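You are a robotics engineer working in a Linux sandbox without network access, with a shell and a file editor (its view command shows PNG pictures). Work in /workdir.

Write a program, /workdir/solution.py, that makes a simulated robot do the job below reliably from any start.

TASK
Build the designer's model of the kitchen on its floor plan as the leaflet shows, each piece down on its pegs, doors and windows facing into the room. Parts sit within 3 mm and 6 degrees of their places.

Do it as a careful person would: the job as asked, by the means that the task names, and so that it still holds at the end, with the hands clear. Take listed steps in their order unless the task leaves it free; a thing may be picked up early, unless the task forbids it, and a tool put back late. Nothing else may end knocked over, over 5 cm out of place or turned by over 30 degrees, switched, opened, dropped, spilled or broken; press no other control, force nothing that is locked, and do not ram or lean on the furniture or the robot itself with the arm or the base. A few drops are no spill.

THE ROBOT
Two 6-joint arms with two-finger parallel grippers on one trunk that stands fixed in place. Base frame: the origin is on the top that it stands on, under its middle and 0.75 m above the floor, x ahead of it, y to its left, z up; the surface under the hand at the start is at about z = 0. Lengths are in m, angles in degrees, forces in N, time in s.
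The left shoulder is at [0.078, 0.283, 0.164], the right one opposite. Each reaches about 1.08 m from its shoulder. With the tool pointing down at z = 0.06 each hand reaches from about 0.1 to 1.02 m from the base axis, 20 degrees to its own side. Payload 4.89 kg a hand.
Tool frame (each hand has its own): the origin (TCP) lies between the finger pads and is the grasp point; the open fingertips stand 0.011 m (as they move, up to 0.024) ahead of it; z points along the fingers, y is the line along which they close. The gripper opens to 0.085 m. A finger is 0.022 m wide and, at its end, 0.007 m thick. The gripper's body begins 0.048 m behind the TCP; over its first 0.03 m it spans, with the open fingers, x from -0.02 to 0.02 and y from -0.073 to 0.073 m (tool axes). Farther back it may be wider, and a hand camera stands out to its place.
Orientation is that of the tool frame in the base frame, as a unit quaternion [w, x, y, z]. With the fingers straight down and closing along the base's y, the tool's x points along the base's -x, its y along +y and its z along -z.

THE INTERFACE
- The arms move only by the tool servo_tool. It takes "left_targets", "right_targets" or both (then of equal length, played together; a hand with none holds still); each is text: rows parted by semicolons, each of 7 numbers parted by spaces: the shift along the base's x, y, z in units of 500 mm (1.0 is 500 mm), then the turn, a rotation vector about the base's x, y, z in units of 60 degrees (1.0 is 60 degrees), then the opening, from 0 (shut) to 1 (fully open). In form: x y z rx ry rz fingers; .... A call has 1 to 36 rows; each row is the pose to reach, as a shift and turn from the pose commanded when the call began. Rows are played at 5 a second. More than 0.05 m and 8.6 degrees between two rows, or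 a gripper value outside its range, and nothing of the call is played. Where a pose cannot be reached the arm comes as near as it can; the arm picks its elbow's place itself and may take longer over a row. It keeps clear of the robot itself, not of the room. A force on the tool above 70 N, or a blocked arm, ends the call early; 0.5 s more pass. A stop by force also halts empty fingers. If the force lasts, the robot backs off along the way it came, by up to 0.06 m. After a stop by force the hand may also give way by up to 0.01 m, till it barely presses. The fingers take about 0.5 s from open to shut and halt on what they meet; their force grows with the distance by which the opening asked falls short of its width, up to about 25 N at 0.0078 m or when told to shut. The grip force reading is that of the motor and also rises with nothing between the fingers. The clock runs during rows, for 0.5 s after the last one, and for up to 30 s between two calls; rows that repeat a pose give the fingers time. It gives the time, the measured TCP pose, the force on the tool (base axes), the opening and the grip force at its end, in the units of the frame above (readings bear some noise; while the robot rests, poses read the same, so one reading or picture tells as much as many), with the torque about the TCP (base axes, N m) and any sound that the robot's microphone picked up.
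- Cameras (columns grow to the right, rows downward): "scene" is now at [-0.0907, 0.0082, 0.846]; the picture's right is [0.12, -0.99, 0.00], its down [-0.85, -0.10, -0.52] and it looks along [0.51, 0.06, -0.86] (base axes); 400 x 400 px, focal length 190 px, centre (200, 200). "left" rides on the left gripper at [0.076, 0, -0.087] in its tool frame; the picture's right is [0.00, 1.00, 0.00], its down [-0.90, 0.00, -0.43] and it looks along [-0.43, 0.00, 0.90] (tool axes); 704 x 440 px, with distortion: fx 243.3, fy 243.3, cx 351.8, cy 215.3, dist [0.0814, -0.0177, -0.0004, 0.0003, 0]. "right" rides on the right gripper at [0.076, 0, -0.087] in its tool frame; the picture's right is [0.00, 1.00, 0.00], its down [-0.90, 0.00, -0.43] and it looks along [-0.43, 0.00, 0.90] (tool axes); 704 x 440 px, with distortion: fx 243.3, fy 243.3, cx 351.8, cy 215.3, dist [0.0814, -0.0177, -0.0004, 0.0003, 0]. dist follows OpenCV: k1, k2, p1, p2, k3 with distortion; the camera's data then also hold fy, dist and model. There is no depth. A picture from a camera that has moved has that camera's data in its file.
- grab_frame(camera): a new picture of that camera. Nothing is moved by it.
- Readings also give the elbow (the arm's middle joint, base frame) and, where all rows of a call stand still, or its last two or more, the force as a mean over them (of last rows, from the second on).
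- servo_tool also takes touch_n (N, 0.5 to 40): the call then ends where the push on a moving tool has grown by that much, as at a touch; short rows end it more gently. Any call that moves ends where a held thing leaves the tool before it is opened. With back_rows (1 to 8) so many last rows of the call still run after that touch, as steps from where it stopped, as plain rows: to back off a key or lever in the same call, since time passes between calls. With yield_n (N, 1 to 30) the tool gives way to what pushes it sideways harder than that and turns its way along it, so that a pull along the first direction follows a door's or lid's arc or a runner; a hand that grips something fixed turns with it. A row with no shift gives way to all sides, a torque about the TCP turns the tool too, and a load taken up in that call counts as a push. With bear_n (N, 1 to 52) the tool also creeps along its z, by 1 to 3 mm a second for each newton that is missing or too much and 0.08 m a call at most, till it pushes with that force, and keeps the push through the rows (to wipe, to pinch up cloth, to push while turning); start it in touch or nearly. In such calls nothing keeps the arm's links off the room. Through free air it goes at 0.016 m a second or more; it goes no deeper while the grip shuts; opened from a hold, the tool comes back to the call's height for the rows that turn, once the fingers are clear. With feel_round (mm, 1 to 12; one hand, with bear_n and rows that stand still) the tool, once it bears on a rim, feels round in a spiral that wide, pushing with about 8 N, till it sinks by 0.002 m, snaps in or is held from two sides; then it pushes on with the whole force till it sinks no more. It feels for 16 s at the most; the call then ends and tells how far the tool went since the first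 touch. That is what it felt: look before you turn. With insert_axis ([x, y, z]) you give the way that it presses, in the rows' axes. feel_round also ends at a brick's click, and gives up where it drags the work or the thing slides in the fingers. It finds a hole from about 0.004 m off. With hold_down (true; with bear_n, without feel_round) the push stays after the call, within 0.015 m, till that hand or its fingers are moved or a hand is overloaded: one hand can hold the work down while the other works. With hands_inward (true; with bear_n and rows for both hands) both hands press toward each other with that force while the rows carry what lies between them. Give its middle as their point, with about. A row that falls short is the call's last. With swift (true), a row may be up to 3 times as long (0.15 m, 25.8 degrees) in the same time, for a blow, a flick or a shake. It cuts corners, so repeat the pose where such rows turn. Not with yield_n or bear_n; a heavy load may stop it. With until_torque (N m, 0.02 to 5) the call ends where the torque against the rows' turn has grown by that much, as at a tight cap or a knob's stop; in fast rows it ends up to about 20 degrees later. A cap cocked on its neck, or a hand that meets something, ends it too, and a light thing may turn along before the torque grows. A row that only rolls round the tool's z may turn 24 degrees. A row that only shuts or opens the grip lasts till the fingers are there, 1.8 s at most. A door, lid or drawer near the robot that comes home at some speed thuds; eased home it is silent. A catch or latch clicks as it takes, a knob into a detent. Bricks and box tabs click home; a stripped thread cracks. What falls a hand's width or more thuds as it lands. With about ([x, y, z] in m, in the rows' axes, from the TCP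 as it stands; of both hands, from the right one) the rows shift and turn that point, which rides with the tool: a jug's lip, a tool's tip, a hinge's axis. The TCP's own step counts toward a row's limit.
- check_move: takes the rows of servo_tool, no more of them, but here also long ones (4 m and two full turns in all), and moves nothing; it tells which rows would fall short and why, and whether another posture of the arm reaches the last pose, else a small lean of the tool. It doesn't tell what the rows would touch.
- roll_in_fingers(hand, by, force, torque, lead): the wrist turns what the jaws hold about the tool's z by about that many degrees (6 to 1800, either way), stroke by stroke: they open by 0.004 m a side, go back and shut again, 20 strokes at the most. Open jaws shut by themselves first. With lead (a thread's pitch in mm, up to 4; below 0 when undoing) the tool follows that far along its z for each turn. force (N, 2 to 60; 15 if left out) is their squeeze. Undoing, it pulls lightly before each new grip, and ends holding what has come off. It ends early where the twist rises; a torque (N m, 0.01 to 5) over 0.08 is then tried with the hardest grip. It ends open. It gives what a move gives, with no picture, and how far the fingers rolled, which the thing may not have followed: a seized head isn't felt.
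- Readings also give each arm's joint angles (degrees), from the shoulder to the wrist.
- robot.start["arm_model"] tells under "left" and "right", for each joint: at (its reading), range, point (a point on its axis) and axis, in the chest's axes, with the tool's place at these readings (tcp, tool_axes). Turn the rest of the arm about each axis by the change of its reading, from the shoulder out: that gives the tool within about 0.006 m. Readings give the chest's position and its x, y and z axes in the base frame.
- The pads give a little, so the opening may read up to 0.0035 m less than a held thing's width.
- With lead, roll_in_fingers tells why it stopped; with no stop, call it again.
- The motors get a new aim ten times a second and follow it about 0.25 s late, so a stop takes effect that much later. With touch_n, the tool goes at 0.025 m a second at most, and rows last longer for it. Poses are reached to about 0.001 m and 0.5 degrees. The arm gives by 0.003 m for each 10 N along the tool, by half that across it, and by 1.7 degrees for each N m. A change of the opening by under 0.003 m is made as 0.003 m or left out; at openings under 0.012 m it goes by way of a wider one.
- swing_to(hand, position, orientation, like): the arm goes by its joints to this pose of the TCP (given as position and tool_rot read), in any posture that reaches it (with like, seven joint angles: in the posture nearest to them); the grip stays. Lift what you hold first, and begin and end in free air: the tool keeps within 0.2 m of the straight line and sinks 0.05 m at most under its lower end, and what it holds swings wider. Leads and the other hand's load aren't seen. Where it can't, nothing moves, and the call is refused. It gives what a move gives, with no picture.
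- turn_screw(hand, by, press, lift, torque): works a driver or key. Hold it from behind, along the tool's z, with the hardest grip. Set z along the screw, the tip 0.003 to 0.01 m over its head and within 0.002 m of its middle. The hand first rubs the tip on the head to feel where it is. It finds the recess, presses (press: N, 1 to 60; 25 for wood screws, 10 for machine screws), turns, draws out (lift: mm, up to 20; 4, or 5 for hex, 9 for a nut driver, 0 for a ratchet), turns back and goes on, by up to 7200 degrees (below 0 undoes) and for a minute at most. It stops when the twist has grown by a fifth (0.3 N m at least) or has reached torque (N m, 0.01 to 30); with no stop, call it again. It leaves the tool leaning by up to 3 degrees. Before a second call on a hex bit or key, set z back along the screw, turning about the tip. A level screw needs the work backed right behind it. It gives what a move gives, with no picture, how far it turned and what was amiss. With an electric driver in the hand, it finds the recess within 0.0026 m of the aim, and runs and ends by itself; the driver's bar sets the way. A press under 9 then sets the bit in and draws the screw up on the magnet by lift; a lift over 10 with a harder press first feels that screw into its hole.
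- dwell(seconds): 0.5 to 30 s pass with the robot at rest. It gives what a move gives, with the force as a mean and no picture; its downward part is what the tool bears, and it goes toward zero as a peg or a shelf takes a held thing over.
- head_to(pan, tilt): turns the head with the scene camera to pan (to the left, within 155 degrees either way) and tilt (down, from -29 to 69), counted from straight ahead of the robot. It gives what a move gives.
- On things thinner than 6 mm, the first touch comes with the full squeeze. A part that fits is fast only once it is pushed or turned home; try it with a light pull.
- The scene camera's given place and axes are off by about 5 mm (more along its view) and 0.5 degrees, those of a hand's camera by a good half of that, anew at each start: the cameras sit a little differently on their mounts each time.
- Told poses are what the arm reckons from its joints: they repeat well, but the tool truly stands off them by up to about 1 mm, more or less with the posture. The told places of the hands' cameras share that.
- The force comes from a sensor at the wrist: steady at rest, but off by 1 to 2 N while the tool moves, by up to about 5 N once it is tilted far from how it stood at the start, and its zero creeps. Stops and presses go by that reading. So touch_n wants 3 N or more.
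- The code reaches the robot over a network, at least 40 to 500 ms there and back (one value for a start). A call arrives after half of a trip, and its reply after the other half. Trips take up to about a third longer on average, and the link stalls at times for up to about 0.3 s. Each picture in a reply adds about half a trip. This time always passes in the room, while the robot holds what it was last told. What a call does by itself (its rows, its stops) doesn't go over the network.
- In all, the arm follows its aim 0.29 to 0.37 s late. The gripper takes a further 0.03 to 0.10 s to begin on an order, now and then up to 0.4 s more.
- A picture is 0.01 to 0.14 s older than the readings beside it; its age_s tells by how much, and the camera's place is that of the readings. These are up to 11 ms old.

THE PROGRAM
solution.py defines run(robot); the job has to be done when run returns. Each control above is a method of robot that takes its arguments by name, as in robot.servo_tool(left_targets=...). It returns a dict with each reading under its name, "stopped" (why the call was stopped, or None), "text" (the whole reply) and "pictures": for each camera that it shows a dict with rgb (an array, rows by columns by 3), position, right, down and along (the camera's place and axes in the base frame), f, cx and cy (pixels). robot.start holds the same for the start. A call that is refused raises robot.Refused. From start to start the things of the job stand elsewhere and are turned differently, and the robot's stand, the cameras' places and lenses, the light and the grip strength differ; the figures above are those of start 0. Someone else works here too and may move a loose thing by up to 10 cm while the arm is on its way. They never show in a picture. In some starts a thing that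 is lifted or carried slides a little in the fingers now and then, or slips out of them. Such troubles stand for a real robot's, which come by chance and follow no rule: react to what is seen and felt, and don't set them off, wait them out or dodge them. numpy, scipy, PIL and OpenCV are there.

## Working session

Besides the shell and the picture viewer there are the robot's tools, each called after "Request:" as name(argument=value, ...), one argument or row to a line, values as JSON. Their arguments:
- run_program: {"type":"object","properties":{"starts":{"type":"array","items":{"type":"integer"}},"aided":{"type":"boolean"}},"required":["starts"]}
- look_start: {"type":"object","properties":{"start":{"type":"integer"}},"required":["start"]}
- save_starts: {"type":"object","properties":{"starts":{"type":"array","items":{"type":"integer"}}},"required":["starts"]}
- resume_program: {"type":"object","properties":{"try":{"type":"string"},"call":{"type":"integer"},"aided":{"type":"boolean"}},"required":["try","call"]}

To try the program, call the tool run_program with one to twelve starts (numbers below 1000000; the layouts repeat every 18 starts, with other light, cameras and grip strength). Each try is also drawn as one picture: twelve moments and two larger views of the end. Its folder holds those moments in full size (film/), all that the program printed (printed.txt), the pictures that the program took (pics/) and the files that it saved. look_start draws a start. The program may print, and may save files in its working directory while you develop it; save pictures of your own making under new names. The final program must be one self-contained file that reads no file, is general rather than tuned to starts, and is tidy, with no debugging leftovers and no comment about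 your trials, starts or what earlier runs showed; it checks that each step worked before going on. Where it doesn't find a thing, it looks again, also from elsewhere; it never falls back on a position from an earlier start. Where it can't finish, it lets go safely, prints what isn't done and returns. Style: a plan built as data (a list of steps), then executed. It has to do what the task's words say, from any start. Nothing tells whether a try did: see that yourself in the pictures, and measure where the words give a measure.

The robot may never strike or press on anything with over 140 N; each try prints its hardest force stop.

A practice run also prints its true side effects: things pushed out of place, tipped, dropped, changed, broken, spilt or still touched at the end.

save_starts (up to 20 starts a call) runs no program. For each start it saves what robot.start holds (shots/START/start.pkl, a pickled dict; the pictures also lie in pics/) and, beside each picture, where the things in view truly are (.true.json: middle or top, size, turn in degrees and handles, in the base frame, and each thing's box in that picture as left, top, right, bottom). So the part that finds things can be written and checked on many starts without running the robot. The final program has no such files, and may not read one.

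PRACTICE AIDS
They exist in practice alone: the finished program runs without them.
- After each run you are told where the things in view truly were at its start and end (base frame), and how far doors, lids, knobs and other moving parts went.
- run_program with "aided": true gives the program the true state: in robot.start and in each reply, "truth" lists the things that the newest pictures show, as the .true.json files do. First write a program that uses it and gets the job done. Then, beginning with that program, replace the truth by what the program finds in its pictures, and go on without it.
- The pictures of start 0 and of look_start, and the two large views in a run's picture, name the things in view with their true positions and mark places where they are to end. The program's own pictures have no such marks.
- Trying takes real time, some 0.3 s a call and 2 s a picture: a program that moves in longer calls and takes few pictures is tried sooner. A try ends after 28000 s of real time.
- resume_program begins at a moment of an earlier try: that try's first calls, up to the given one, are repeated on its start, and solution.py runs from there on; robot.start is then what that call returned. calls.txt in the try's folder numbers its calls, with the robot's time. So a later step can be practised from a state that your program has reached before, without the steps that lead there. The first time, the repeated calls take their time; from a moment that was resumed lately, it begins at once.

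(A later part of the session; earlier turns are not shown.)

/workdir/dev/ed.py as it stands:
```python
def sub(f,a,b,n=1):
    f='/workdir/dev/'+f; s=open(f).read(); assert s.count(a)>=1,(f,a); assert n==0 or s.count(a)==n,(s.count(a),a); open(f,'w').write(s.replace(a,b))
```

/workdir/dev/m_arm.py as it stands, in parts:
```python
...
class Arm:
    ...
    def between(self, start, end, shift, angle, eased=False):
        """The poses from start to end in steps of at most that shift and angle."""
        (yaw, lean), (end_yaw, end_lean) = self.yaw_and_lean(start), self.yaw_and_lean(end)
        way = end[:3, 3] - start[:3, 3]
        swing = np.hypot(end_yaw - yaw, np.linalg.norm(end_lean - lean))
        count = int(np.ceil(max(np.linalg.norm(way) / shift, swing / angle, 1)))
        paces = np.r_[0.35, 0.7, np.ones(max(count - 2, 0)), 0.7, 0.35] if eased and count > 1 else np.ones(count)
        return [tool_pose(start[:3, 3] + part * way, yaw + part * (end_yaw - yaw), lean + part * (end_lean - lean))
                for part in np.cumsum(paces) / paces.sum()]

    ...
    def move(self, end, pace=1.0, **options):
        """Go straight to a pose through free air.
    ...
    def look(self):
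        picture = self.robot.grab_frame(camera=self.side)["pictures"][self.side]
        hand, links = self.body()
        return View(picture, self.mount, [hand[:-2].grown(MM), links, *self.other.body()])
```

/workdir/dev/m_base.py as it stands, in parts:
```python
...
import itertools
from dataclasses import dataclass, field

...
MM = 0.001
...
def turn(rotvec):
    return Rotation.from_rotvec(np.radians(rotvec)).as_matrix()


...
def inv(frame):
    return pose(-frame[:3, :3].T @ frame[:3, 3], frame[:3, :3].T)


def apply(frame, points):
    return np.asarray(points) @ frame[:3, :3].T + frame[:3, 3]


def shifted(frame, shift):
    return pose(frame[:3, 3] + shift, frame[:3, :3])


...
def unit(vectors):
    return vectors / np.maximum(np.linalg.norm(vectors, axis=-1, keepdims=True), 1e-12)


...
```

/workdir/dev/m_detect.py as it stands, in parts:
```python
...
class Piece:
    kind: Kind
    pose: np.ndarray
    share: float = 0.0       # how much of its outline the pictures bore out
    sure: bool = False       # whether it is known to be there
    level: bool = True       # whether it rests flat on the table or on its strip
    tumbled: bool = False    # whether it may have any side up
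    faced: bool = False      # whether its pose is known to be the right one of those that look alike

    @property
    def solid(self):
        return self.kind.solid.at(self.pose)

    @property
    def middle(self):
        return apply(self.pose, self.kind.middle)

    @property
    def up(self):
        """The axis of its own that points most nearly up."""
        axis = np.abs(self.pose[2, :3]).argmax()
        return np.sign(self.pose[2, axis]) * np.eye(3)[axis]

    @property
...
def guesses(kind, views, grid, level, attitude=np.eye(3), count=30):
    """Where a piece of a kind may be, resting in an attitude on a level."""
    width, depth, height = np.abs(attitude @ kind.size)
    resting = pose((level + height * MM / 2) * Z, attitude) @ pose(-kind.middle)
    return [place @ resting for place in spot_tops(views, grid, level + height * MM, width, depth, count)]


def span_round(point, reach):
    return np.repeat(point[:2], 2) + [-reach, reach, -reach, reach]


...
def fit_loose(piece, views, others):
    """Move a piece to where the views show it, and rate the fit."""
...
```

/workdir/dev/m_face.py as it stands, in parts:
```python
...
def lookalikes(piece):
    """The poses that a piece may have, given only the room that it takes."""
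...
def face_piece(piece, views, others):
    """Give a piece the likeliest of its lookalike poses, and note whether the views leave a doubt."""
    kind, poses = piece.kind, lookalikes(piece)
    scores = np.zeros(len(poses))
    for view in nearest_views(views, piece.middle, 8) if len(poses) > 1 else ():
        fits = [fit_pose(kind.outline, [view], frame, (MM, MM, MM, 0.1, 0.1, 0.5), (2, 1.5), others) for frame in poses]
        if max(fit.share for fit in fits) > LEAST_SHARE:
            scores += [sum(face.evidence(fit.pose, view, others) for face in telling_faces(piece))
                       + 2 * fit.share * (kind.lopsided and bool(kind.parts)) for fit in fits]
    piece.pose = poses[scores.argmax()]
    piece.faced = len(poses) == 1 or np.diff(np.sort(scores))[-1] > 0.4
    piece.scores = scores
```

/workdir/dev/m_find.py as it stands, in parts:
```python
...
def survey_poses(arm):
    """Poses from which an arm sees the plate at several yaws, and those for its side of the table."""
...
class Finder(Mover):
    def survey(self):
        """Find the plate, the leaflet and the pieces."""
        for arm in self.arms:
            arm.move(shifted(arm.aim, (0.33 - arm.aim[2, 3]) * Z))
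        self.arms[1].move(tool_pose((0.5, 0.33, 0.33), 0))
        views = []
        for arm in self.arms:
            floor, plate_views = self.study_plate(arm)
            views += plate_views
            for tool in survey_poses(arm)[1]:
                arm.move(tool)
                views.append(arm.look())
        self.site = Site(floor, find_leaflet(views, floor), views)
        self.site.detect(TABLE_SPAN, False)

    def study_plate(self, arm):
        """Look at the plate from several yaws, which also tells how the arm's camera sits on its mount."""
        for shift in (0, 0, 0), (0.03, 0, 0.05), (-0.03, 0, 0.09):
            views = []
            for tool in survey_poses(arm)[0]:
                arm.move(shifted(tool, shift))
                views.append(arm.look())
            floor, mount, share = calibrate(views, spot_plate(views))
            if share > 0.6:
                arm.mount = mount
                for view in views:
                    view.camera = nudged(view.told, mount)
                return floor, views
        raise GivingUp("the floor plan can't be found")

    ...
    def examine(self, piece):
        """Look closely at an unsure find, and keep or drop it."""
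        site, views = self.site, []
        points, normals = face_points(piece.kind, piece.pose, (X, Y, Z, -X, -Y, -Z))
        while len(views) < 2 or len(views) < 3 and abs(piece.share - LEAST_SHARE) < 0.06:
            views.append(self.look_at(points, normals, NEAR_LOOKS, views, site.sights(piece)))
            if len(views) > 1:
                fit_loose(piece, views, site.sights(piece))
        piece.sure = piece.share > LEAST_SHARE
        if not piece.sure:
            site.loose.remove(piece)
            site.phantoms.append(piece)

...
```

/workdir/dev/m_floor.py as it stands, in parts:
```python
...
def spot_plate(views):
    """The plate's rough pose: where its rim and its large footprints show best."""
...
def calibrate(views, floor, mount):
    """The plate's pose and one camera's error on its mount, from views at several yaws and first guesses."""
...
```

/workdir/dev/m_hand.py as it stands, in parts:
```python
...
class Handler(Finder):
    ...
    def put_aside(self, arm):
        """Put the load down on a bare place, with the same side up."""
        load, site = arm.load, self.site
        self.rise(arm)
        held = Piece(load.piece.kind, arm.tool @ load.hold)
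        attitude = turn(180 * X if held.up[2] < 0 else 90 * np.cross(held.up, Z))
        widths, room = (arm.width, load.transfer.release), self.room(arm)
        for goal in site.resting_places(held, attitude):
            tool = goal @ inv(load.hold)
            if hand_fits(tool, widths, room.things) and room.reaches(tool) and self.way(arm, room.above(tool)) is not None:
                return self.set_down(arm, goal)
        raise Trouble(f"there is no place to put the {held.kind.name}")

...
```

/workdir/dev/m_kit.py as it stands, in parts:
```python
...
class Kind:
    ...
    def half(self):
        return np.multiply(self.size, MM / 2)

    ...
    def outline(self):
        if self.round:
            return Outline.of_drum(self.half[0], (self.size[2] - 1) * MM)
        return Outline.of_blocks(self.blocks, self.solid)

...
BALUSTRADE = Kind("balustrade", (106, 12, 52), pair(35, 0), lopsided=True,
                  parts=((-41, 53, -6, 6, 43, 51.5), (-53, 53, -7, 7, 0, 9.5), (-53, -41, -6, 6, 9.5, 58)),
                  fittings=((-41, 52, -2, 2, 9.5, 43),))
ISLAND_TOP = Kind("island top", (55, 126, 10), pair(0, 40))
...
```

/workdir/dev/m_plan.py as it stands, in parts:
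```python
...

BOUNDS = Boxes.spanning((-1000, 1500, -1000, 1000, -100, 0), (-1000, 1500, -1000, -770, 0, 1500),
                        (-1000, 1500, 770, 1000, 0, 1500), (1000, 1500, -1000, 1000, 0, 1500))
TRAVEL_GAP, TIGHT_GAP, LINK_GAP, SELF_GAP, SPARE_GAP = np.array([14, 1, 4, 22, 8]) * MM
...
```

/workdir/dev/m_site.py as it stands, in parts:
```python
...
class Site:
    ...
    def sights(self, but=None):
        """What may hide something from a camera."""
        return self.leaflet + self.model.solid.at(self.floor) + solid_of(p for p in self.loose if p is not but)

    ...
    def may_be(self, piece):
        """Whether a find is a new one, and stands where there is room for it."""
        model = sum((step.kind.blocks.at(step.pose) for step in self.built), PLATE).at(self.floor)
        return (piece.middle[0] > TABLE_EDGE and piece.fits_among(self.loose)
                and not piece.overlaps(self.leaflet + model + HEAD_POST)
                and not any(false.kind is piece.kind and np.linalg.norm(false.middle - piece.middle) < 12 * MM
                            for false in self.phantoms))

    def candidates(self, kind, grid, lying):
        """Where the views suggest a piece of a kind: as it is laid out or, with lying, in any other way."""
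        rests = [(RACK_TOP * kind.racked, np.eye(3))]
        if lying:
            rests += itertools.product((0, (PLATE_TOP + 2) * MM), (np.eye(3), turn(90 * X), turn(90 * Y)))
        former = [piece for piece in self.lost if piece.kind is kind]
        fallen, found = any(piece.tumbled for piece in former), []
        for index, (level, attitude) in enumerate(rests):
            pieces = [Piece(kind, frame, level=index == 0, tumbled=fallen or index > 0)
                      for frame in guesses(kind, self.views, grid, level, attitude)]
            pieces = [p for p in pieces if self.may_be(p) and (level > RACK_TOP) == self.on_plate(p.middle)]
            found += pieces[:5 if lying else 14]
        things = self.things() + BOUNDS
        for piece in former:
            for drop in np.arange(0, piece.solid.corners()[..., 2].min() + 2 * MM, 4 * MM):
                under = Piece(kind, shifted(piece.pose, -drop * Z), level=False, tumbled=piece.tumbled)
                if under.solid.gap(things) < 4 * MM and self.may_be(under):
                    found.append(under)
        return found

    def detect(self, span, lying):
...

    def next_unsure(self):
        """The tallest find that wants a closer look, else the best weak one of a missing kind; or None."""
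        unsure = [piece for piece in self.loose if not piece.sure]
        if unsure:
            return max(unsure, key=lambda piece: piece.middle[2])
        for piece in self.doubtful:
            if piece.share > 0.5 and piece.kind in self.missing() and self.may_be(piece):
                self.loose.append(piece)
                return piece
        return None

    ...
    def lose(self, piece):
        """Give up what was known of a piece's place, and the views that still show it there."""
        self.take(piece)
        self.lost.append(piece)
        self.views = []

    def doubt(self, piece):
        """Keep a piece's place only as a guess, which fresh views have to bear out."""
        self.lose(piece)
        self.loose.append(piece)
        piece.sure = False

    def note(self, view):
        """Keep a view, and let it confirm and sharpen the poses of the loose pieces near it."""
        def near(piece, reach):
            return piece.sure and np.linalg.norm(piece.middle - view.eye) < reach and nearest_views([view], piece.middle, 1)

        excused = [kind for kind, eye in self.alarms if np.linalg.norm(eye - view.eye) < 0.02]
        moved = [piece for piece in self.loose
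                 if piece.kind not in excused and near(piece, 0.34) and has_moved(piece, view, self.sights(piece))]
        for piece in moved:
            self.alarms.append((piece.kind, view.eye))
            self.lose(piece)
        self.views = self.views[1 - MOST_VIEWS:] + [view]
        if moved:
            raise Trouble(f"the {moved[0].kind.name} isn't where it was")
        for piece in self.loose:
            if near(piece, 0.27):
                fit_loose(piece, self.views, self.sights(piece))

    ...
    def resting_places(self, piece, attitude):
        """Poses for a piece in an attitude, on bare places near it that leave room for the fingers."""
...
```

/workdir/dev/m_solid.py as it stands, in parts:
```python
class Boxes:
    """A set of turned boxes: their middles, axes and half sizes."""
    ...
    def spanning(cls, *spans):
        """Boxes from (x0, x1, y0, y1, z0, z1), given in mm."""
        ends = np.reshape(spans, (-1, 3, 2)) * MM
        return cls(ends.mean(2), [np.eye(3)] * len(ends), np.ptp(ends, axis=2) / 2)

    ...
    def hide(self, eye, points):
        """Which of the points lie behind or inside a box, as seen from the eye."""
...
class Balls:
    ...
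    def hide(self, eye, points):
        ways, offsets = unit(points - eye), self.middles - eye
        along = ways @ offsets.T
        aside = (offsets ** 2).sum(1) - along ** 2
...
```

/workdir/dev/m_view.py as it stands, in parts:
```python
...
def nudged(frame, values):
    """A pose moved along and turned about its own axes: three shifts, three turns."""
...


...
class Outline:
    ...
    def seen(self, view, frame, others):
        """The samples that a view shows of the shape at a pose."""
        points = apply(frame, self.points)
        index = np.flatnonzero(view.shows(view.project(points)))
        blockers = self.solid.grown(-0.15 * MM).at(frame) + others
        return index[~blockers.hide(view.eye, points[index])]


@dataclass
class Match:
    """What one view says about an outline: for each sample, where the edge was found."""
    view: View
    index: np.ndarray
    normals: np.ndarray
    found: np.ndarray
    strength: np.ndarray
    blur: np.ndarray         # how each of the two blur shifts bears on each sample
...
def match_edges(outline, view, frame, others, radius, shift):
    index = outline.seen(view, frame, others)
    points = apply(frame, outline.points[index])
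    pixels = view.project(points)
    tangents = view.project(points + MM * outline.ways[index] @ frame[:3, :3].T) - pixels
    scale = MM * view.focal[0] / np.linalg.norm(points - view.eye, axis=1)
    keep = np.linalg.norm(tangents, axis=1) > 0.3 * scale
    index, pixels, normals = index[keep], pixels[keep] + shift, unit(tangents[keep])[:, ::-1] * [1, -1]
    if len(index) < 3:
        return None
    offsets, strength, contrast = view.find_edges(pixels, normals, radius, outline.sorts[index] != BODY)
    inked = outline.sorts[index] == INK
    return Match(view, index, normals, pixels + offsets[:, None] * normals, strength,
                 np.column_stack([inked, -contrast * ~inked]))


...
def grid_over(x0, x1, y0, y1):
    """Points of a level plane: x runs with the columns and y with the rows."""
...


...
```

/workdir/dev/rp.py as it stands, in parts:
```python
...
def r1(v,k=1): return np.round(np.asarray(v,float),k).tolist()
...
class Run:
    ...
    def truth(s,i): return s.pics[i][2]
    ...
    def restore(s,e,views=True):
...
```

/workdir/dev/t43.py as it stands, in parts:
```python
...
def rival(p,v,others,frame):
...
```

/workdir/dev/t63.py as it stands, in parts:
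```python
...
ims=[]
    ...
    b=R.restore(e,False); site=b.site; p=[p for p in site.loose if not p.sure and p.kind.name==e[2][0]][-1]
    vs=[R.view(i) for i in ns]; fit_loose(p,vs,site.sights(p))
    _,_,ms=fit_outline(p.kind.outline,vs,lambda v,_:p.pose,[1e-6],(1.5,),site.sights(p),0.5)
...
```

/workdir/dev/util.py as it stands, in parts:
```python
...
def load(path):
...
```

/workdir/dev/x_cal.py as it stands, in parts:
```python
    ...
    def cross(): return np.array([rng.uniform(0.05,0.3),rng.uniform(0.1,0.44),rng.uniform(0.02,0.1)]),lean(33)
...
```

View /workdir/o.png

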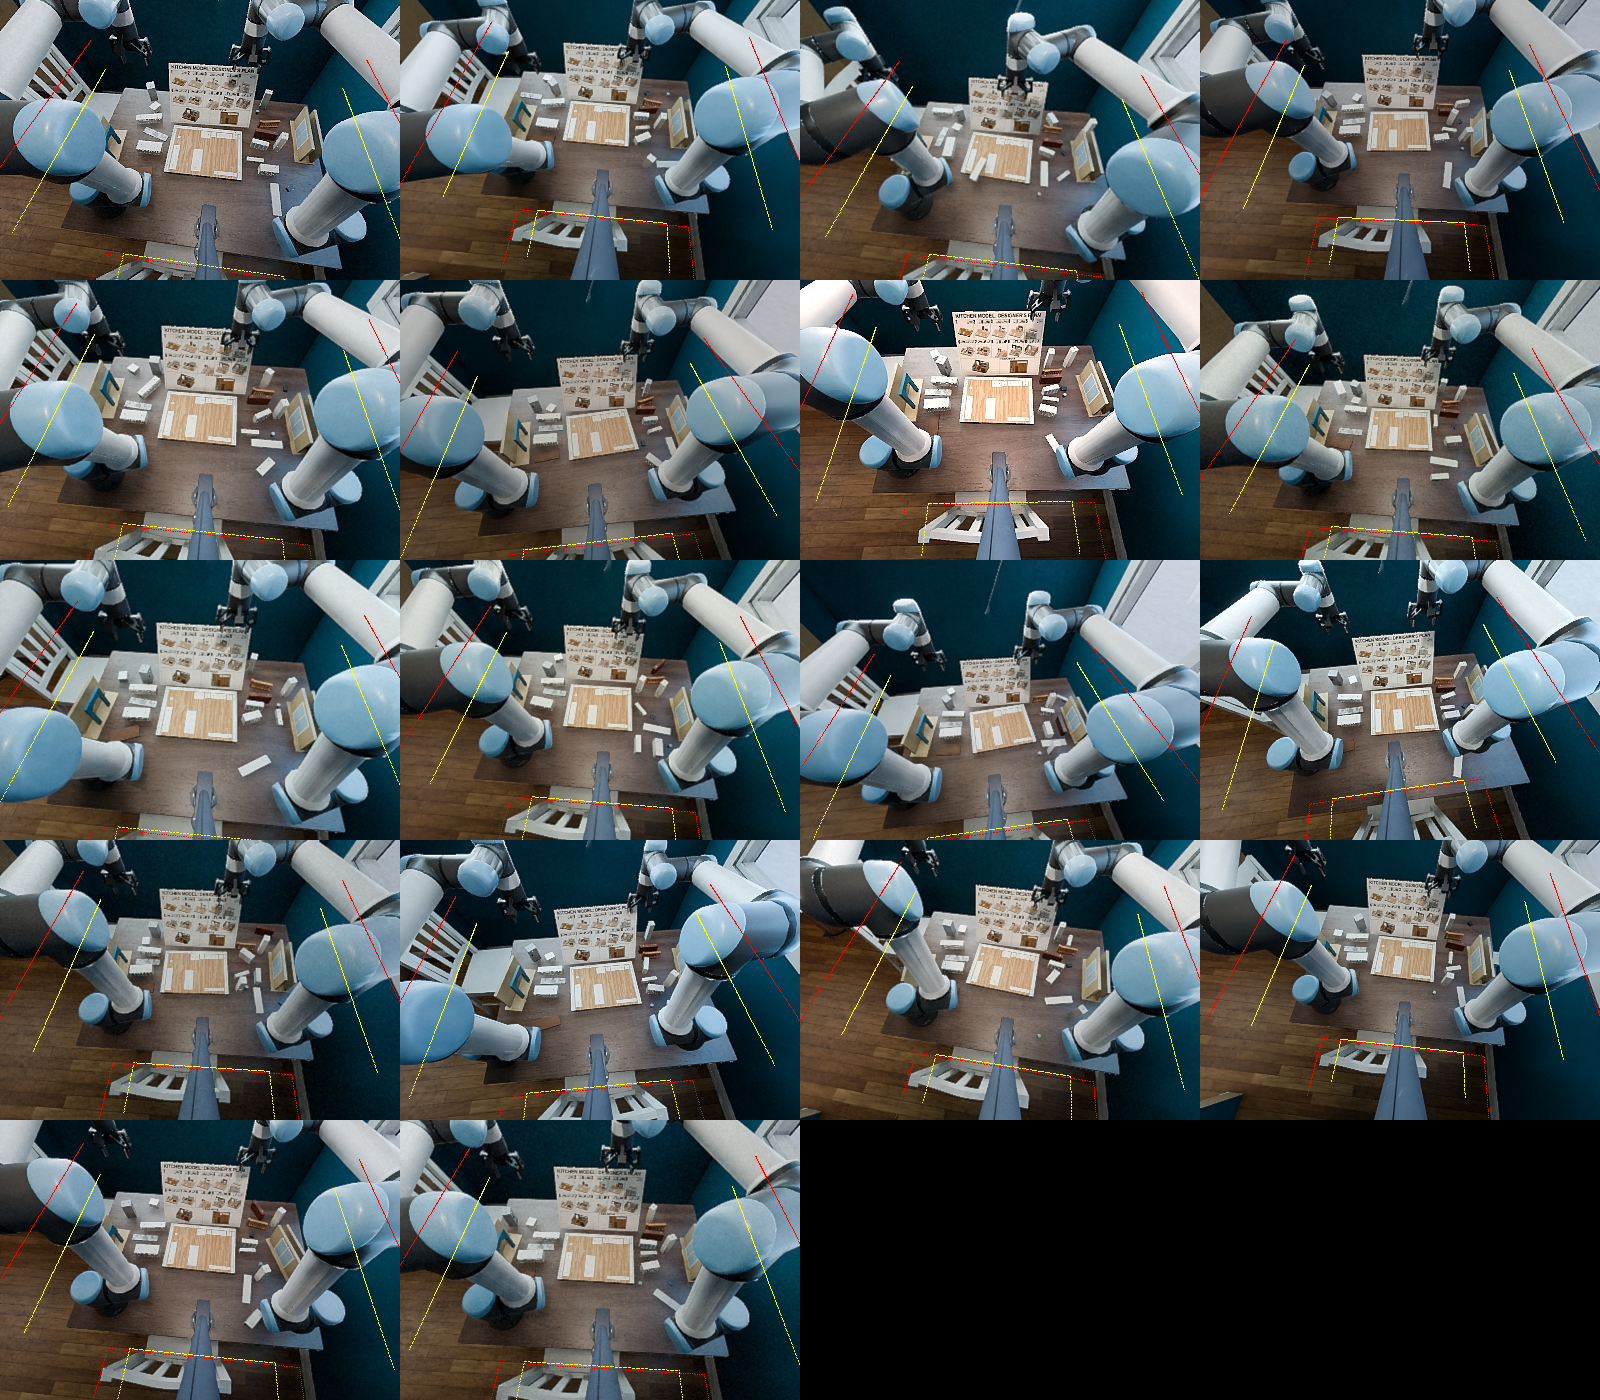

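```bash
cd /workdir/dev; cat > e1.py <<'E'
from ed import sub
sub('m_base.py','from dataclasses import dataclass, field','from dataclasses import dataclass, field, replace')
sub('m_kit.py','''parts=((-41, 53, -6, 6, 43, 51.5), (-53, 53, -7, 7, 0, 9.5), (-53, -41, -6, 6, 9.5, 58)),
                  fittings=((-41, 52, -2, 2, 9.5, 43),))''','''parts=((-41, 53, -6, 6, 42.5, 52), (-53, 53, -7, 7, 0, 10), (-53, -41, -6, 6, 10, 58)),
                  fittings=((-41, 52, -2, 2, 10, 42.5),))''')
sub('m_arm.py','swing = np.hypot(end_yaw - yaw, np.linalg.norm(end_lean - lean))','swing = abs(end_yaw - yaw) + np.linalg.norm(end_lean - lean)')
sub('m_plan.py','''BOUNDS = Boxes.spanning((-1000, 1500, -1000, 1000, -100, 0), (-1000, 1500, -1000, -770, 0, 1500),
                        (-1000, 1500, 770, 1000, 0, 1500), (1000, 1500, -1000, 1000, 0, 1500))''',
'''# The table, and the walls and chairs round it.
BOUNDS = Boxes.spanning((-1000, 1500, -1000, 1000, -100, 0), (-1000, 1500, -1000, -770, 0, 1500),
                        (-1000, 1500, 770, 1000, 0, 1500), (1000, 1500, -1000, 1000, 0, 1500),
                        (-1000, -155, -250, 400, 0, 300))''')
sub('m_find.py','''            floor, plate_views = self.study_plate(arm)
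            views += plate_views
            for tool in survey_poses(arm)[1]:
                arm.move(tool)
                views.append(arm.look())
''','''            floor, own = self.study_plate(arm)
            for tool in survey_poses(arm)[1]:
                arm.move(tool)
                own.append(arm.look())
            better_floor, better_mount, share = calibrate(own, floor, arm.mount)
            if share > 0.6:
                floor, arm.mount = better_floor, better_mount
            for view in own:
                view.camera = nudged(view.told, arm.mount)
            views += own
''')
sub('m_find.py','''            floor, mount, share = calibrate(views, spot_plate(views))
            if share > 0.6:
                arm.mount = mount
                for view in views:
                    view.camera = nudged(view.told, mount)
                return floor, views
''','''            floor, mount, share = calibrate(views, spot_plate(views), arm.mount)
            if share > 0.6:
                arm.mount = mount
                return floor, views
''')
sub('m_face.py','''    piece.scores = scores
''','')
sub('m_detect.py','''    @property
    def rack(self):''','''    @property
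    def attitude(self):
        """Its axes if it rested flat, with that side up."""
        return turn(180 * X if self.up[2] < 0 else 90 * np.cross(self.up, Z))

    @property
    def rack(self):''')
sub('m_detect.py','''def span_round(point, reach):''','''def with_variants(pieces):
    """The pieces and, of those that aren't plain blocks, the lookalikes."""
    return [replace(piece, pose=frame) for piece in pieces
            for frame in (lookalikes(piece) if piece.kind.parts else [piece.pose])]


def span_round(point, reach):''')
sub('m_site.py','''                    found.append(under)
        return found
''','''                    found.append(under)
        return with_variants(found)
''')
sub('m_site.py','''    def next_unsure(self):''','''    def refit(self, piece, views):
        """Give a piece that pose near its own which some views bear out best."""
        self.loose.remove(piece)
        kind, others = piece.kind, self.sights()
        grid = grid_over(*span_round(piece.middle, kind.half.max() + 0.06))
        places = guesses(kind, views, grid, max(piece.middle[2] - abs(piece.up @ kind.half), 0), piece.attitude, 6)
        rivals = with_variants(replace(piece, pose=place, faced=False) for place in [piece.pose, *places])
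        for find in [piece, *rivals]:
            fit_loose(find, views, others)
            find.share *= self.may_be(find)
        best = max(rivals, key=lambda rival: rival.share * (np.linalg.norm(rival.middle - piece.middle) < 0.05))
        if best.share > piece.share + 0.02:
            vars(piece).update(vars(best))
        self.loose.append(piece)

    def next_unsure(self):''')
sub('m_site.py','''            self.alarms.append((piece.kind, view.eye))
            self.lose(piece)''','''            self.alarms.append((piece.kind, view.eye))
            self.doubt(piece)''')
sub('m_find.py','''                fit_loose(piece, views, site.sights(piece))
        piece.sure''','''                site.refit(piece, views)
        piece.sure''')
sub('m_hand.py','''        attitude = turn(180 * X if held.up[2] < 0 else 90 * np.cross(held.up, Z))
''','')
sub('m_hand.py','''        for goal in site.resting_places(held, attitude):
            tool = goal @ inv(load.hold)
''','''        for goal in site.resting_places(held, held.attitude):
            tool = shifted(goal @ inv(load.hold), 6 * MM * Z)
''')
E
python e1.py; cd ..; cat > dev/t68.py <<'E'
from rp import *
rows=[]
for name in sys.argv[1:]:
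    R=Run(name); ev=[e for e in R.log if e[0]!='pic']; seen=[]
    for k,e in enumerate(ev):
        if e[0]!='examine': continue
        ns=[]
        for f in ev[k+1:]:
            if f[0]!='note': break
            ns.append(f[2][0])
        if len(ns)<2: continue
        b=R.restore(e,False); site=b.site; p=[p for p in site.loose if not p.sure and p.kind.name==e[2][0]][-1]
        if any(n==p.kind.name and np.linalg.norm(m-p.middle)<0.01 for n,m in seen): continue
        seen.append((p.kind.name,p.middle)); vs=[R.view(i) for i in ns[:2]]; t0=time.time()
        site.refit(p,vs)
        tt=[t for i in ns for t in R.truth(i) or [] if t['name'].endswith(p.kind.name)]
        d=min([np.linalg.norm(t['centre']-p.middle) for t in tt],default=9)
        rows.append((d<0.008,round(p.share,2),name[4:],round(e[1]['t']),p.kind.name,r1(p.middle,3),r1(p.up,0),p.level,'?' if d==9 else round(d*1000),round(time.time()-t0,1)))
for r in sorted(rows):
    if r[0] or r[1]>0.55: print(*r)
print(len(rows))
E
(python dev/t68.py 017_start0 017_start11 017_start12 > /tmp/a.txt 2>&1 &  python dev/t68.py 017_start1 017_start2 017_start5 > /tmp/b.txt 2>&1; wait); cat /tmp/a.txt /tmp/b.txt | sort
```

```text
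30
91
False 0.56 start1 2807 microwave [0.47, 0.111, 0.033] [0.0, 1.0, 0.0] False 130 0.2
False 0.56 start5 1978 pantry [0.404, -0.002, 0.035] [-1.0, -0.0, -0.0] False 408 0.3
False 0.56 start5 2385 pantry [0.466, -0.621, 0.008] [0.0, 1.0, 0.0] False 133 0.3
False 0.56 start5 638 pantry [0.283, 0.04, 0.04] [0.0, 1.0, 0.0] False 512 0.4
False 0.58 start1 2764 microwave [0.431, 0.016, 0.039] [0.0, 1.0, 0.0] False 173 0.3
False 0.58 start5 1674 arch [0.424, -0.198, 0.081] [-1.0, -0.0, -0.0] False 554 0.8
False 0.58 start5 776 pantry [0.357, -0.175, 0.036] [-1.0, -0.0, -0.0] False 310 0.3
False 0.58 start5 907 pedal bin [0.422, 0.099, 0.036] [0.0, 0.0, 1.0] False ? 0.1
False 0.59 start0 1426 balustrade [0.349, -0.087, 0.048] [0.0, 0.0, 1.0] False ? 1.4
False 0.59 start0 3204 balustrade [0.328, 0.011, 0.028] [0.0, 1.0, 0.0] False ? 1.2
False 0.59 start5 867 pantry [0.352, -0.145, 0.037] [-1.0, -0.0, -0.0] False 333 0.4
False 0.6 start5 1274 pantry [0.377, -0.183, 0.044] [0.0, 1.0, 0.0] False 289 0.3
False 0.6 start5 534 crown molding [0.434, 0.217, 0.02] [0.0, 1.0, 0.0] False 663 0.6
False 0.61 start0 3271 balustrade [0.312, 0.018, 0.047] [0.0, 0.0, 1.0] False ? 1.5
False 0.61 start1 3279 microwave [0.41, 0.038, 0.03] [-1.0, -0.0, -0.0] False 149 0.3
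False 0.61 start5 1692 pedal bin [0.273, -0.207, 0.03] [0.0, 1.0, 0.0] False 409 0.1
False 0.63 start1 4262 microwave [0.287, 0.022, 0.035] [-1.0, -0.0, -0.0] False ? 0.2
False 0.65 start11 1014 crown molding [0.224, -0.122, 0.04] [-0.0, -1.0, -0.0] False 320 0.6
False 0.65 start5 673 crown molding [0.299, 0.08, 0.031] [0.0, 0.0, 1.0] False 500 0.5
False 0.66 start5 923 pantry [0.388, 0.129, 0.036] [-1.0, -0.0, -0.0] False 531 0.3
False 0.71 start1 164 balustrade [0.513, -0.257, 0.026] [0.0, 0.0, 1.0] True ? 0.6
False 0.71 start5 1208 pedal bin [0.3, 0.316, 0.008] [-1.0, -0.0, -0.0] True ? 0.1
False 0.72 start11 336 crown molding [0.219, -0.093, 0.037] [0.0, 1.0, 0.0] False 332 0.7
False 0.77 start0 1392 balustrade [0.476, -0.251, 0.053] [1.0, 0.0, 0.0] True ? 1.3
False 0.79 start11 306 crown molding [0.237, -0.189, 0.038] [-0.0, -1.0, -0.0] False 300 0.5
False 0.83 start12 93 balustrade [0.52, -0.23, 0.026] [0.0, 0.0, 1.0] True ? 0.6
False 0.85 start0 224 knee wall [0.469, -0.248, 0.029] [0.0, 0.0, 1.0] True ? 0.4
False 0.85 start0 243 balustrade [0.538, -0.267, 0.026] [0.0, 0.0, 1.0] True ? 0.8
False 0.85 start5 214 balustrade [0.538, -0.336, 0.026] [0.0, 0.0, 1.0] True ? 0.5
False 0.86 start5 200 knee wall [0.475, -0.322, 0.029] [0.0, 0.0, 1.0] True ? 0.3
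False 0.92 start5 367 window wall [0.373, -0.528, 0.063] [0.0, 0.0, 1.0] True ? 0.5
False 0.93 start5 165 patio door wall [0.373, -0.478, 0.07] [0.0, 0.0, 1.0] True ? 0.5
False 0.94 start0 1280 balustrade [0.424, -0.202, 0.006] [0.0, 1.0, 0.0] True ? 1.8
False 0.94 start0 156 patio door wall [0.467, -0.414, 0.071] [0.0, 0.0, 1.0] True ? 0.4
False 0.96 start0 107 arch [0.294, 0.476, 0.078] [0.0, 0.0, 1.0] True ? 0.5
False 0.96 start0 184 window wall [0.466, -0.464, 0.063] [0.0, 0.0, 1.0] True ? 0.6
False 0.97 start5 134 arch [0.338, 0.348, 0.078] [0.0, 0.0, 1.0] True ? 0.5
True 0.66 start5 322 crown molding [0.233, -0.415, 0.006] [0.0, 0.0, 1.0] True 1 0.4
True 0.7 start5 333 sink counter [0.411, 0.222, 0.005] [0.0, 0.0, 1.0] True 7 0.4
True 0.75 start5 514 island top [0.253, 0.234, 0.005] [0.0, 0.0, 1.0] True 0 0.3
True 0.77 start1 581 crown molding [0.152, -0.341, 0.006] [0.0, 0.0, 1.0] True 0 0.3
True 0.78 start0 347 microwave [0.21, -0.348, 0.008] [0.0, 0.0, 1.0] True 1 0.1
True 0.85 start0 365 sink counter [0.415, 0.311, 0.005] [0.0, 0.0, 1.0] True 7 0.5
True 0.85 start5 142 hutch wall [0.333, 0.398, 0.078] [0.0, 0.0, 1.0] True 1 0.6
True 0.85 start5 184 pantry [0.61, -0.353, 0.062] [0.0, 0.0, 1.0] True 4 0.3
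True 0.86 start1 216 microwave [0.607, -0.236, 0.009] [0.0, 0.0, 1.0] True 1 0.2
True 0.86 start12 141 china cupboard [0.326, -0.283, 0.024] [0.0, 0.0, 1.0] True 1 0.4
True 0.86 start5 1357 pedal bin [0.657, -0.349, 0.012] [0.0, 0.0, 1.0] True 1 0.1
True 0.86 start5 256 island base [0.333, 0.24, 0.022] [0.0, 0.0, 1.0] True 4 0.3
True 0.86 start5 304 microwave [0.278, -0.271, 0.009] [0.0, 0.0, 1.0] True 1 0.1
True 0.87 start0 313 beadboard niche [0.324, -0.195, 0.014] [0.0, 0.0, 1.0] True 4 0.2
True 0.88 start0 395 china cupboard [0.41, -0.217, 0.024] [0.0, 0.0, 1.0] True 1 0.2
True 0.88 start5 392 fridge cupboard [0.54, 0.226, 0.016] [0.0, 0.0, 1.0] True 0 0.1
True 0.88 start5 422 island top [0.253, 0.233, 0.005] [0.0, 0.0, 1.0] True 1 0.3
True 0.89 start5 1083 sink unit [0.461, 0.262, 0.021] [0.0, 0.0, 1.0] True 4 0.3
True 0.89 start5 2344 pantry [0.355, -0.577, 0.062] [0.0, 0.0, 1.0] True 4 0.2
True 0.89 start5 284 beadboard niche [0.348, -0.348, 0.014] [0.0, 0.0, 1.0] True 4 0.2
True 0.91 start5 413 fridge [0.556, 0.313, 0.049] [0.0, 0.0, 1.0] True 3 0.3
True 0.92 start0 202 pantry [0.408, -0.304, 0.063] [0.0, 0.0, 1.0] True 4 0.3
True 0.92 start0 286 fridge cupboard [0.584, 0.354, 0.016] [0.0, 0.0, 1.0] True 0 0.2
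True 0.93 start1 194 drawer chest [0.279, -0.197, 0.025] [0.0, 0.0, 1.0] True 3 0.3
True 0.93 start5 236 drawer chest [0.17, -0.292, 0.025] [0.0, 0.0, 1.0] True 3 0.2
True 0.93 start5 273 sink unit [0.472, 0.234, 0.021] [0.0, 0.0, 1.0] True 4 0.3
True 0.94 start0 263 drawer chest [0.277, -0.252, 0.025] [0.0, 0.0, 1.0] True 3 0.3
True 0.95 start1 112 pantry [0.369, -0.286, 0.062] [0.0, 0.0, 1.0] True 4 0.3
True 0.95 start2 104 sink unit [0.629, 0.447, 0.021] [0.0, 0.0, 1.0] True 4 0.3
```

```bash
cd /workdir; sed -i 's/fit_loose(p,vs,site.sights(p))/site.refit(p,vs)/' dev/t63.py; python dev/t63.py 017_start5:322 017_start5:333 017_start1:164 017_start11:306 017_start5:1208 017_start11:336
```

```text
(no output)
```

View /workdir/o.png

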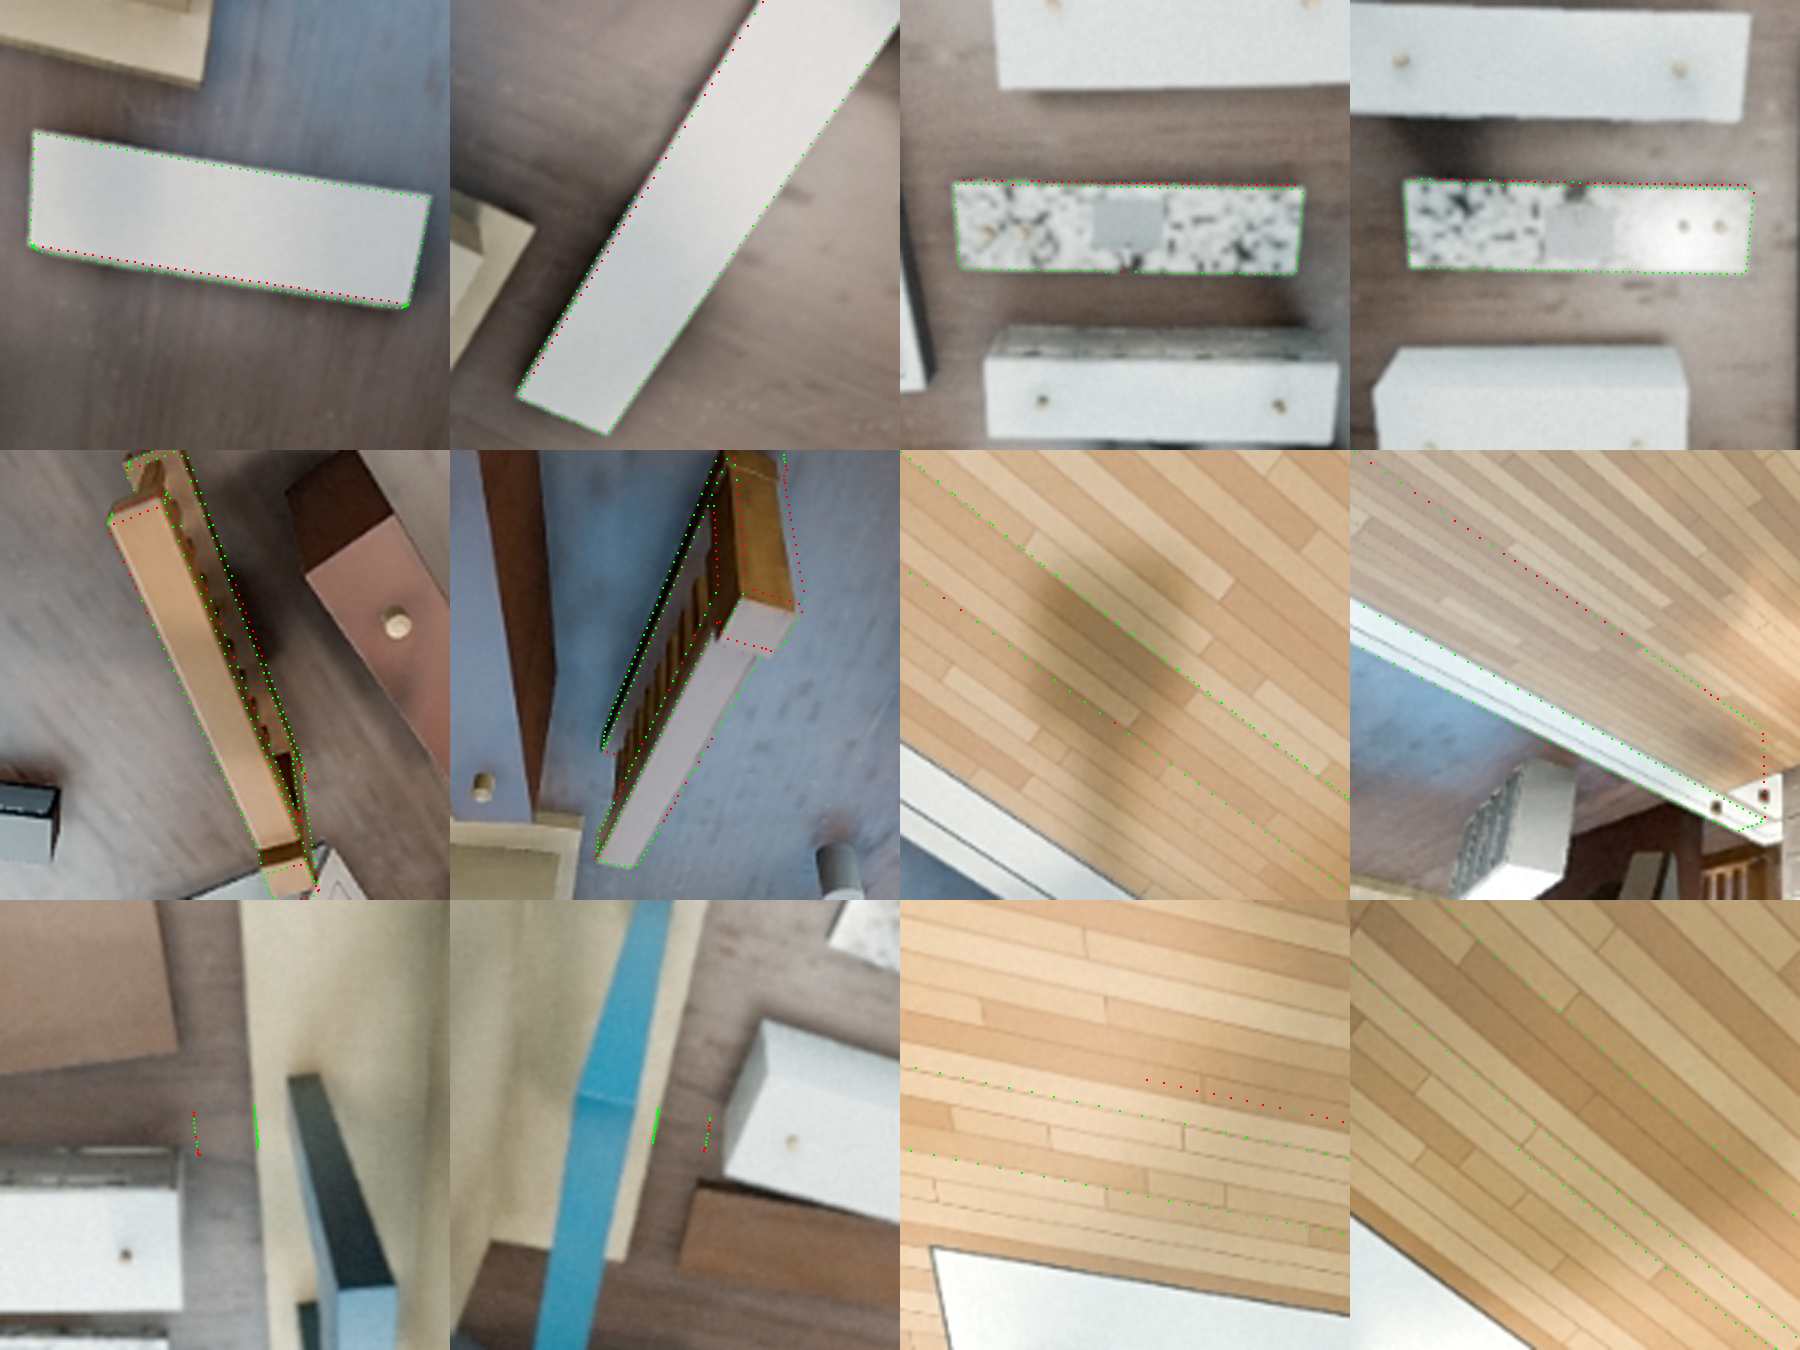

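```bash
cd /workdir/dev; cat > e2.py <<'E'
from ed import sub
sub('m_view.py','''    index, pixels, normals = index[keep], pixels[keep] + shift, unit(tangents[keep])[:, ::-1] * [1, -1]
''','''    if len(outline.solid) < 8:
        keep &= ~outline.crowded(view, frame, index)
    index, pixels, normals = index[keep], pixels[keep] + shift, unit(tangents[keep])[:, ::-1] * [1, -1]
''')
sub('m_view.py','''        return index[~blockers.hide(view.eye, points[index])]
''','''        return index[~blockers.hide(view.eye, points[index])]

    def crowded(self, view, frame, index):
        """Which of some samples lie on inner edges, too near the shape's border to show apart from it."""
        eye = apply(inv(frame), view.eye)
        rays = unit(self.points[index] - eye)
        pixel = unit(np.cross(rays, self.ways[index])) / view.focal[0]
        near, far = (self.solid.hide(eye, eye + rays + count * pixel) & self.solid.hide(eye, eye + rays - count * pixel)
                     for count in (0.05, 3.5))
        return near & ~far
''')
E
python e2.py; cd ..; sed -i 's/        tt=\[t for i in ns/        f=fit_pose(p.kind.outline,vs,p.pose,[1e-5]*6,(1.5,),site.sights(p),slack=0.5); ax=[(int(f.hits[f.axes==a].sum()),int((f.axes==a).sum())) for a in range(3)]\n&/; s/round(time.time()-t0,1)))/round(f.even_share,2),ax))/' dev/t68.py
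(python dev/t68.py 017_start0 017_start11 017_start12 > /tmp/a.txt 2>&1 &  python dev/t68.py 017_start1 017_start2 017_start5 > /tmp/b.txt 2>&1; wait); cat /tmp/a.txt /tmp/b.txt | sort | awk '$2>0.6'
```

```text
False 0.61 start0 3183 balustrade [0.327, -0.019, 0.025] [-0.0, -1.0, -0.0] False ? 0.44 [(232, 275), (8, 41), (17, 74)]
False 0.61 start5 1674 arch [0.424, -0.198, 0.081] [-1.0, -0.0, -0.0] False 554 0.54 [(29, 56), (18, 40), (190, 299)]
False 0.62 start0 3271 balustrade [0.312, 0.018, 0.047] [0.0, 0.0, 1.0] False ? 0.43 [(253, 339), (11, 31), (9, 68)]
False 0.63 start5 1274 pantry [0.375, -0.185, 0.042] [0.0, 1.0, 0.0] False 290 0.4 [(18, 47), (27, 63), (90, 233)]
False 0.64 start11 1014 crown molding [0.224, -0.122, 0.04] [-0.0, -1.0, -0.0] False 320 0.55 [(187, 258), (12, 34), (14, 27)]
False 0.67 start5 923 pantry [0.388, 0.129, 0.036] [-1.0, -0.0, -0.0] False 531 0.59 [(21, 49), (30, 59), (197, 247)]
False 0.68 start5 1208 pedal bin [0.3, 0.316, 0.008] [-1.0, -0.0, -0.0] True ? 0.81 [(20, 26), (30, 35), (0, 0)]
False 0.7 start11 306 crown molding [0.225, -0.14, 0.039] [-0.0, -1.0, -0.0] False 311 0.57 [(183, 224), (12, 33), (8, 18)]
False 0.71 start5 673 crown molding [0.297, 0.082, 0.027] [0.0, 0.0, 1.0] False 500 0.58 [(195, 227), (15, 50), (14, 27)]
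False 0.74 start11 336 crown molding [0.219, -0.093, 0.036] [0.0, 1.0, 0.0] False 332 0.61 [(191, 219), (11, 21), (7, 22)]
False 0.79 start0 1392 balustrade [0.476, -0.251, 0.053] [1.0, 0.0, 0.0] True ? 0.77 [(227, 275), (47, 60), (50, 73)]
False 0.83 start0 243 balustrade [0.538, -0.267, 0.026] [0.0, 0.0, 1.0] True ? 0.85 [(239, 273), (57, 60), (74, 100)]
False 0.84 start12 93 balustrade [0.52, -0.23, 0.026] [0.0, 0.0, 1.0] True ? 0.86 [(263, 312), (41, 49), (101, 112)]
False 0.85 start0 224 knee wall [0.469, -0.248, 0.029] [0.0, 0.0, 1.0] True ? 0.88 [(176, 188), (37, 41), (76, 96)]
False 0.86 start5 214 balustrade [0.538, -0.336, 0.026] [0.0, 0.0, 1.0] True ? 0.89 [(241, 274), (45, 48), (94, 108)]
False 0.87 start5 200 knee wall [0.475, -0.322, 0.029] [0.0, 0.0, 1.0] True ? 0.91 [(195, 209), (38, 39), (94, 112)]
False 0.92 start5 367 window wall [0.373, -0.528, 0.063] [0.0, 0.0, 1.0] True ? 0.94 [(30, 30), (407, 423), (151, 174)]
False 0.94 start0 156 patio door wall [0.467, -0.414, 0.071] [0.0, 0.0, 1.0] True ? 0.95 [(22, 24), (236, 242), (153, 159)]
False 0.94 start5 165 patio door wall [0.373, -0.478, 0.07] [0.0, 0.0, 1.0] True ? 0.96 [(23, 23), (444, 461), (183, 196)]
False 0.95 start0 1280 balustrade [0.424, -0.202, 0.006] [0.0, 1.0, 0.0] True ? 0.9 [(312, 349), (41, 51), (105, 105)]
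False 0.96 start0 184 window wall [0.466, -0.464, 0.063] [0.0, 0.0, 1.0] True ? 0.96 [(27, 30), (254, 254), (144, 149)]
False 0.97 start0 107 arch [0.294, 0.476, 0.078] [0.0, 0.0, 1.0] True ? 1.0 [(114, 114), (42, 42), (205, 206)]
False 0.97 start5 134 arch [0.338, 0.348, 0.078] [0.0, 0.0, 1.0] True ? 1.0 [(180, 180), (46, 46), (273, 275)]
True 0.74 start5 514 island top [0.254, 0.234, 0.005] [0.0, 0.0, 1.0] True 1 0.83 [(66, 76), (119, 168), (10, 10)]
True 0.75 start5 304 microwave [0.278, -0.271, 0.009] [0.0, 0.0, 1.0] True 1 0.98 [(28, 28), (38, 40), (4, 4)]
True 0.77 start5 422 island top [0.253, 0.234, 0.005] [0.0, 0.0, 1.0] True 1 0.87 [(72, 76), (128, 168), (5, 5)]
True 0.78 start0 347 microwave [0.21, -0.348, 0.008] [0.0, 0.0, 1.0] True 1 0.86 [(36, 39), (51, 57), (24, 32)]
True 0.78 start5 333 sink counter [0.412, 0.222, 0.005] [0.0, 0.0, 1.0] True 7 0.82 [(47, 48), (122, 179), (0, 0)]
True 0.8 start1 581 crown molding [0.152, -0.341, 0.006] [0.0, 0.0, 1.0] True 0 0.92 [(136, 160), (38, 38), (16, 17)]
True 0.81 start0 365 sink counter [0.415, 0.311, 0.005] [0.0, 0.0, 1.0] True 7 0.91 [(67, 69), (170, 209), (22, 23)]
True 0.84 start5 1357 pedal bin [0.657, -0.349, 0.012] [0.0, 0.0, 1.0] True 1 0.95 [(38, 41), (37, 38), (0, 0)]
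True 0.84 start5 142 hutch wall [0.333, 0.398, 0.078] [0.0, 0.0, 1.0] True 1 0.85 [(302, 342), (21, 26), (163, 192)]
True 0.86 start5 184 pantry [0.61, -0.353, 0.062] [0.0, 0.0, 1.0] True 4 0.93 [(51, 52), (61, 63), (210, 243)]
True 0.86 start5 256 island base [0.333, 0.24, 0.022] [0.0, 0.0, 1.0] True 4 0.9 [(72, 75), (205, 235), (57, 65)]
True 0.87 start0 313 beadboard niche [0.324, -0.195, 0.014] [0.0, 0.0, 1.0] True 4 0.89 [(140, 156), (37, 40), (42, 49)]
True 0.87 start1 216 microwave [0.607, -0.236, 0.009] [0.0, 0.0, 1.0] True 1 0.97 [(38, 39), (47, 49), (28, 29)]
True 0.87 start12 141 china cupboard [0.326, -0.283, 0.024] [0.0, 0.0, 1.0] True 1 0.9 [(150, 156), (41, 46), (74, 88)]
True 0.89 start5 2344 pantry [0.355, -0.577, 0.062] [0.0, 0.0, 1.0] True 4 0.92 [(46, 54), (55, 57), (210, 225)]
True 0.89 start5 284 beadboard niche [0.348, -0.348, 0.014] [0.0, 0.0, 1.0] True 4 0.92 [(147, 156), (35, 38), (41, 46)]
True 0.89 start5 392 fridge cupboard [0.54, 0.226, 0.016] [0.0, 0.0, 1.0] True 0 0.94 [(89, 95), (80, 81), (47, 53)]
True 0.9 start0 395 china cupboard [0.41, -0.217, 0.024] [0.0, 0.0, 1.0] True 1 0.95 [(148, 155), (46, 46), (77, 87)]
True 0.9 start5 1083 sink unit [0.461, 0.262, 0.021] [0.0, 0.0, 1.0] True 4 0.92 [(61, 62), (245, 260), (61, 74)]
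True 0.9 start5 413 fridge [0.556, 0.313, 0.049] [0.0, 0.0, 1.0] True 3 0.92 [(78, 85), (70, 82), (162, 165)]
True 0.91 start5 322 crown molding [0.233, -0.415, 0.006] [0.0, 0.0, 1.0] True 1 0.96 [(172, 184), (44, 44), (17, 18)]
True 0.92 start0 202 pantry [0.408, -0.304, 0.063] [0.0, 0.0, 1.0] True 4 0.98 [(51, 51), (60, 64), (239, 241)]
True 0.92 start0 286 fridge cupboard [0.584, 0.354, 0.016] [0.0, 0.0, 1.0] True 0 0.96 [(97, 98), (79, 80), (50, 56)]
True 0.93 start1 194 drawer chest [0.279, -0.197, 0.025] [0.0, 0.0, 1.0] True 3 0.97 [(153, 160), (53, 54), (81, 83)]
True 0.93 start5 236 drawer chest [0.17, -0.292, 0.025] [0.0, 0.0, 1.0] True 3 0.95 [(130, 132), (32, 37), (64, 64)]
True 0.94 start5 273 sink unit [0.472, 0.234, 0.021] [0.0, 0.0, 1.0] True 4 0.95 [(58, 62), (257, 260), (68, 74)]
True 0.95 start0 263 drawer chest [0.277, -0.252, 0.025] [0.0, 0.0, 1.0] True 3 0.98 [(152, 156), (63, 64), (95, 96)]
True 0.95 start1 112 pantry [0.369, -0.286, 0.062] [0.0, 0.0, 1.0] True 4 0.99 [(52, 52), (63, 64), (237, 242)]
True 0.96 start2 104 sink unit [0.629, 0.447, 0.021] [0.0, 0.0, 1.0] True 4 0.98 [(61, 63), (261, 261), (74, 76)]
```

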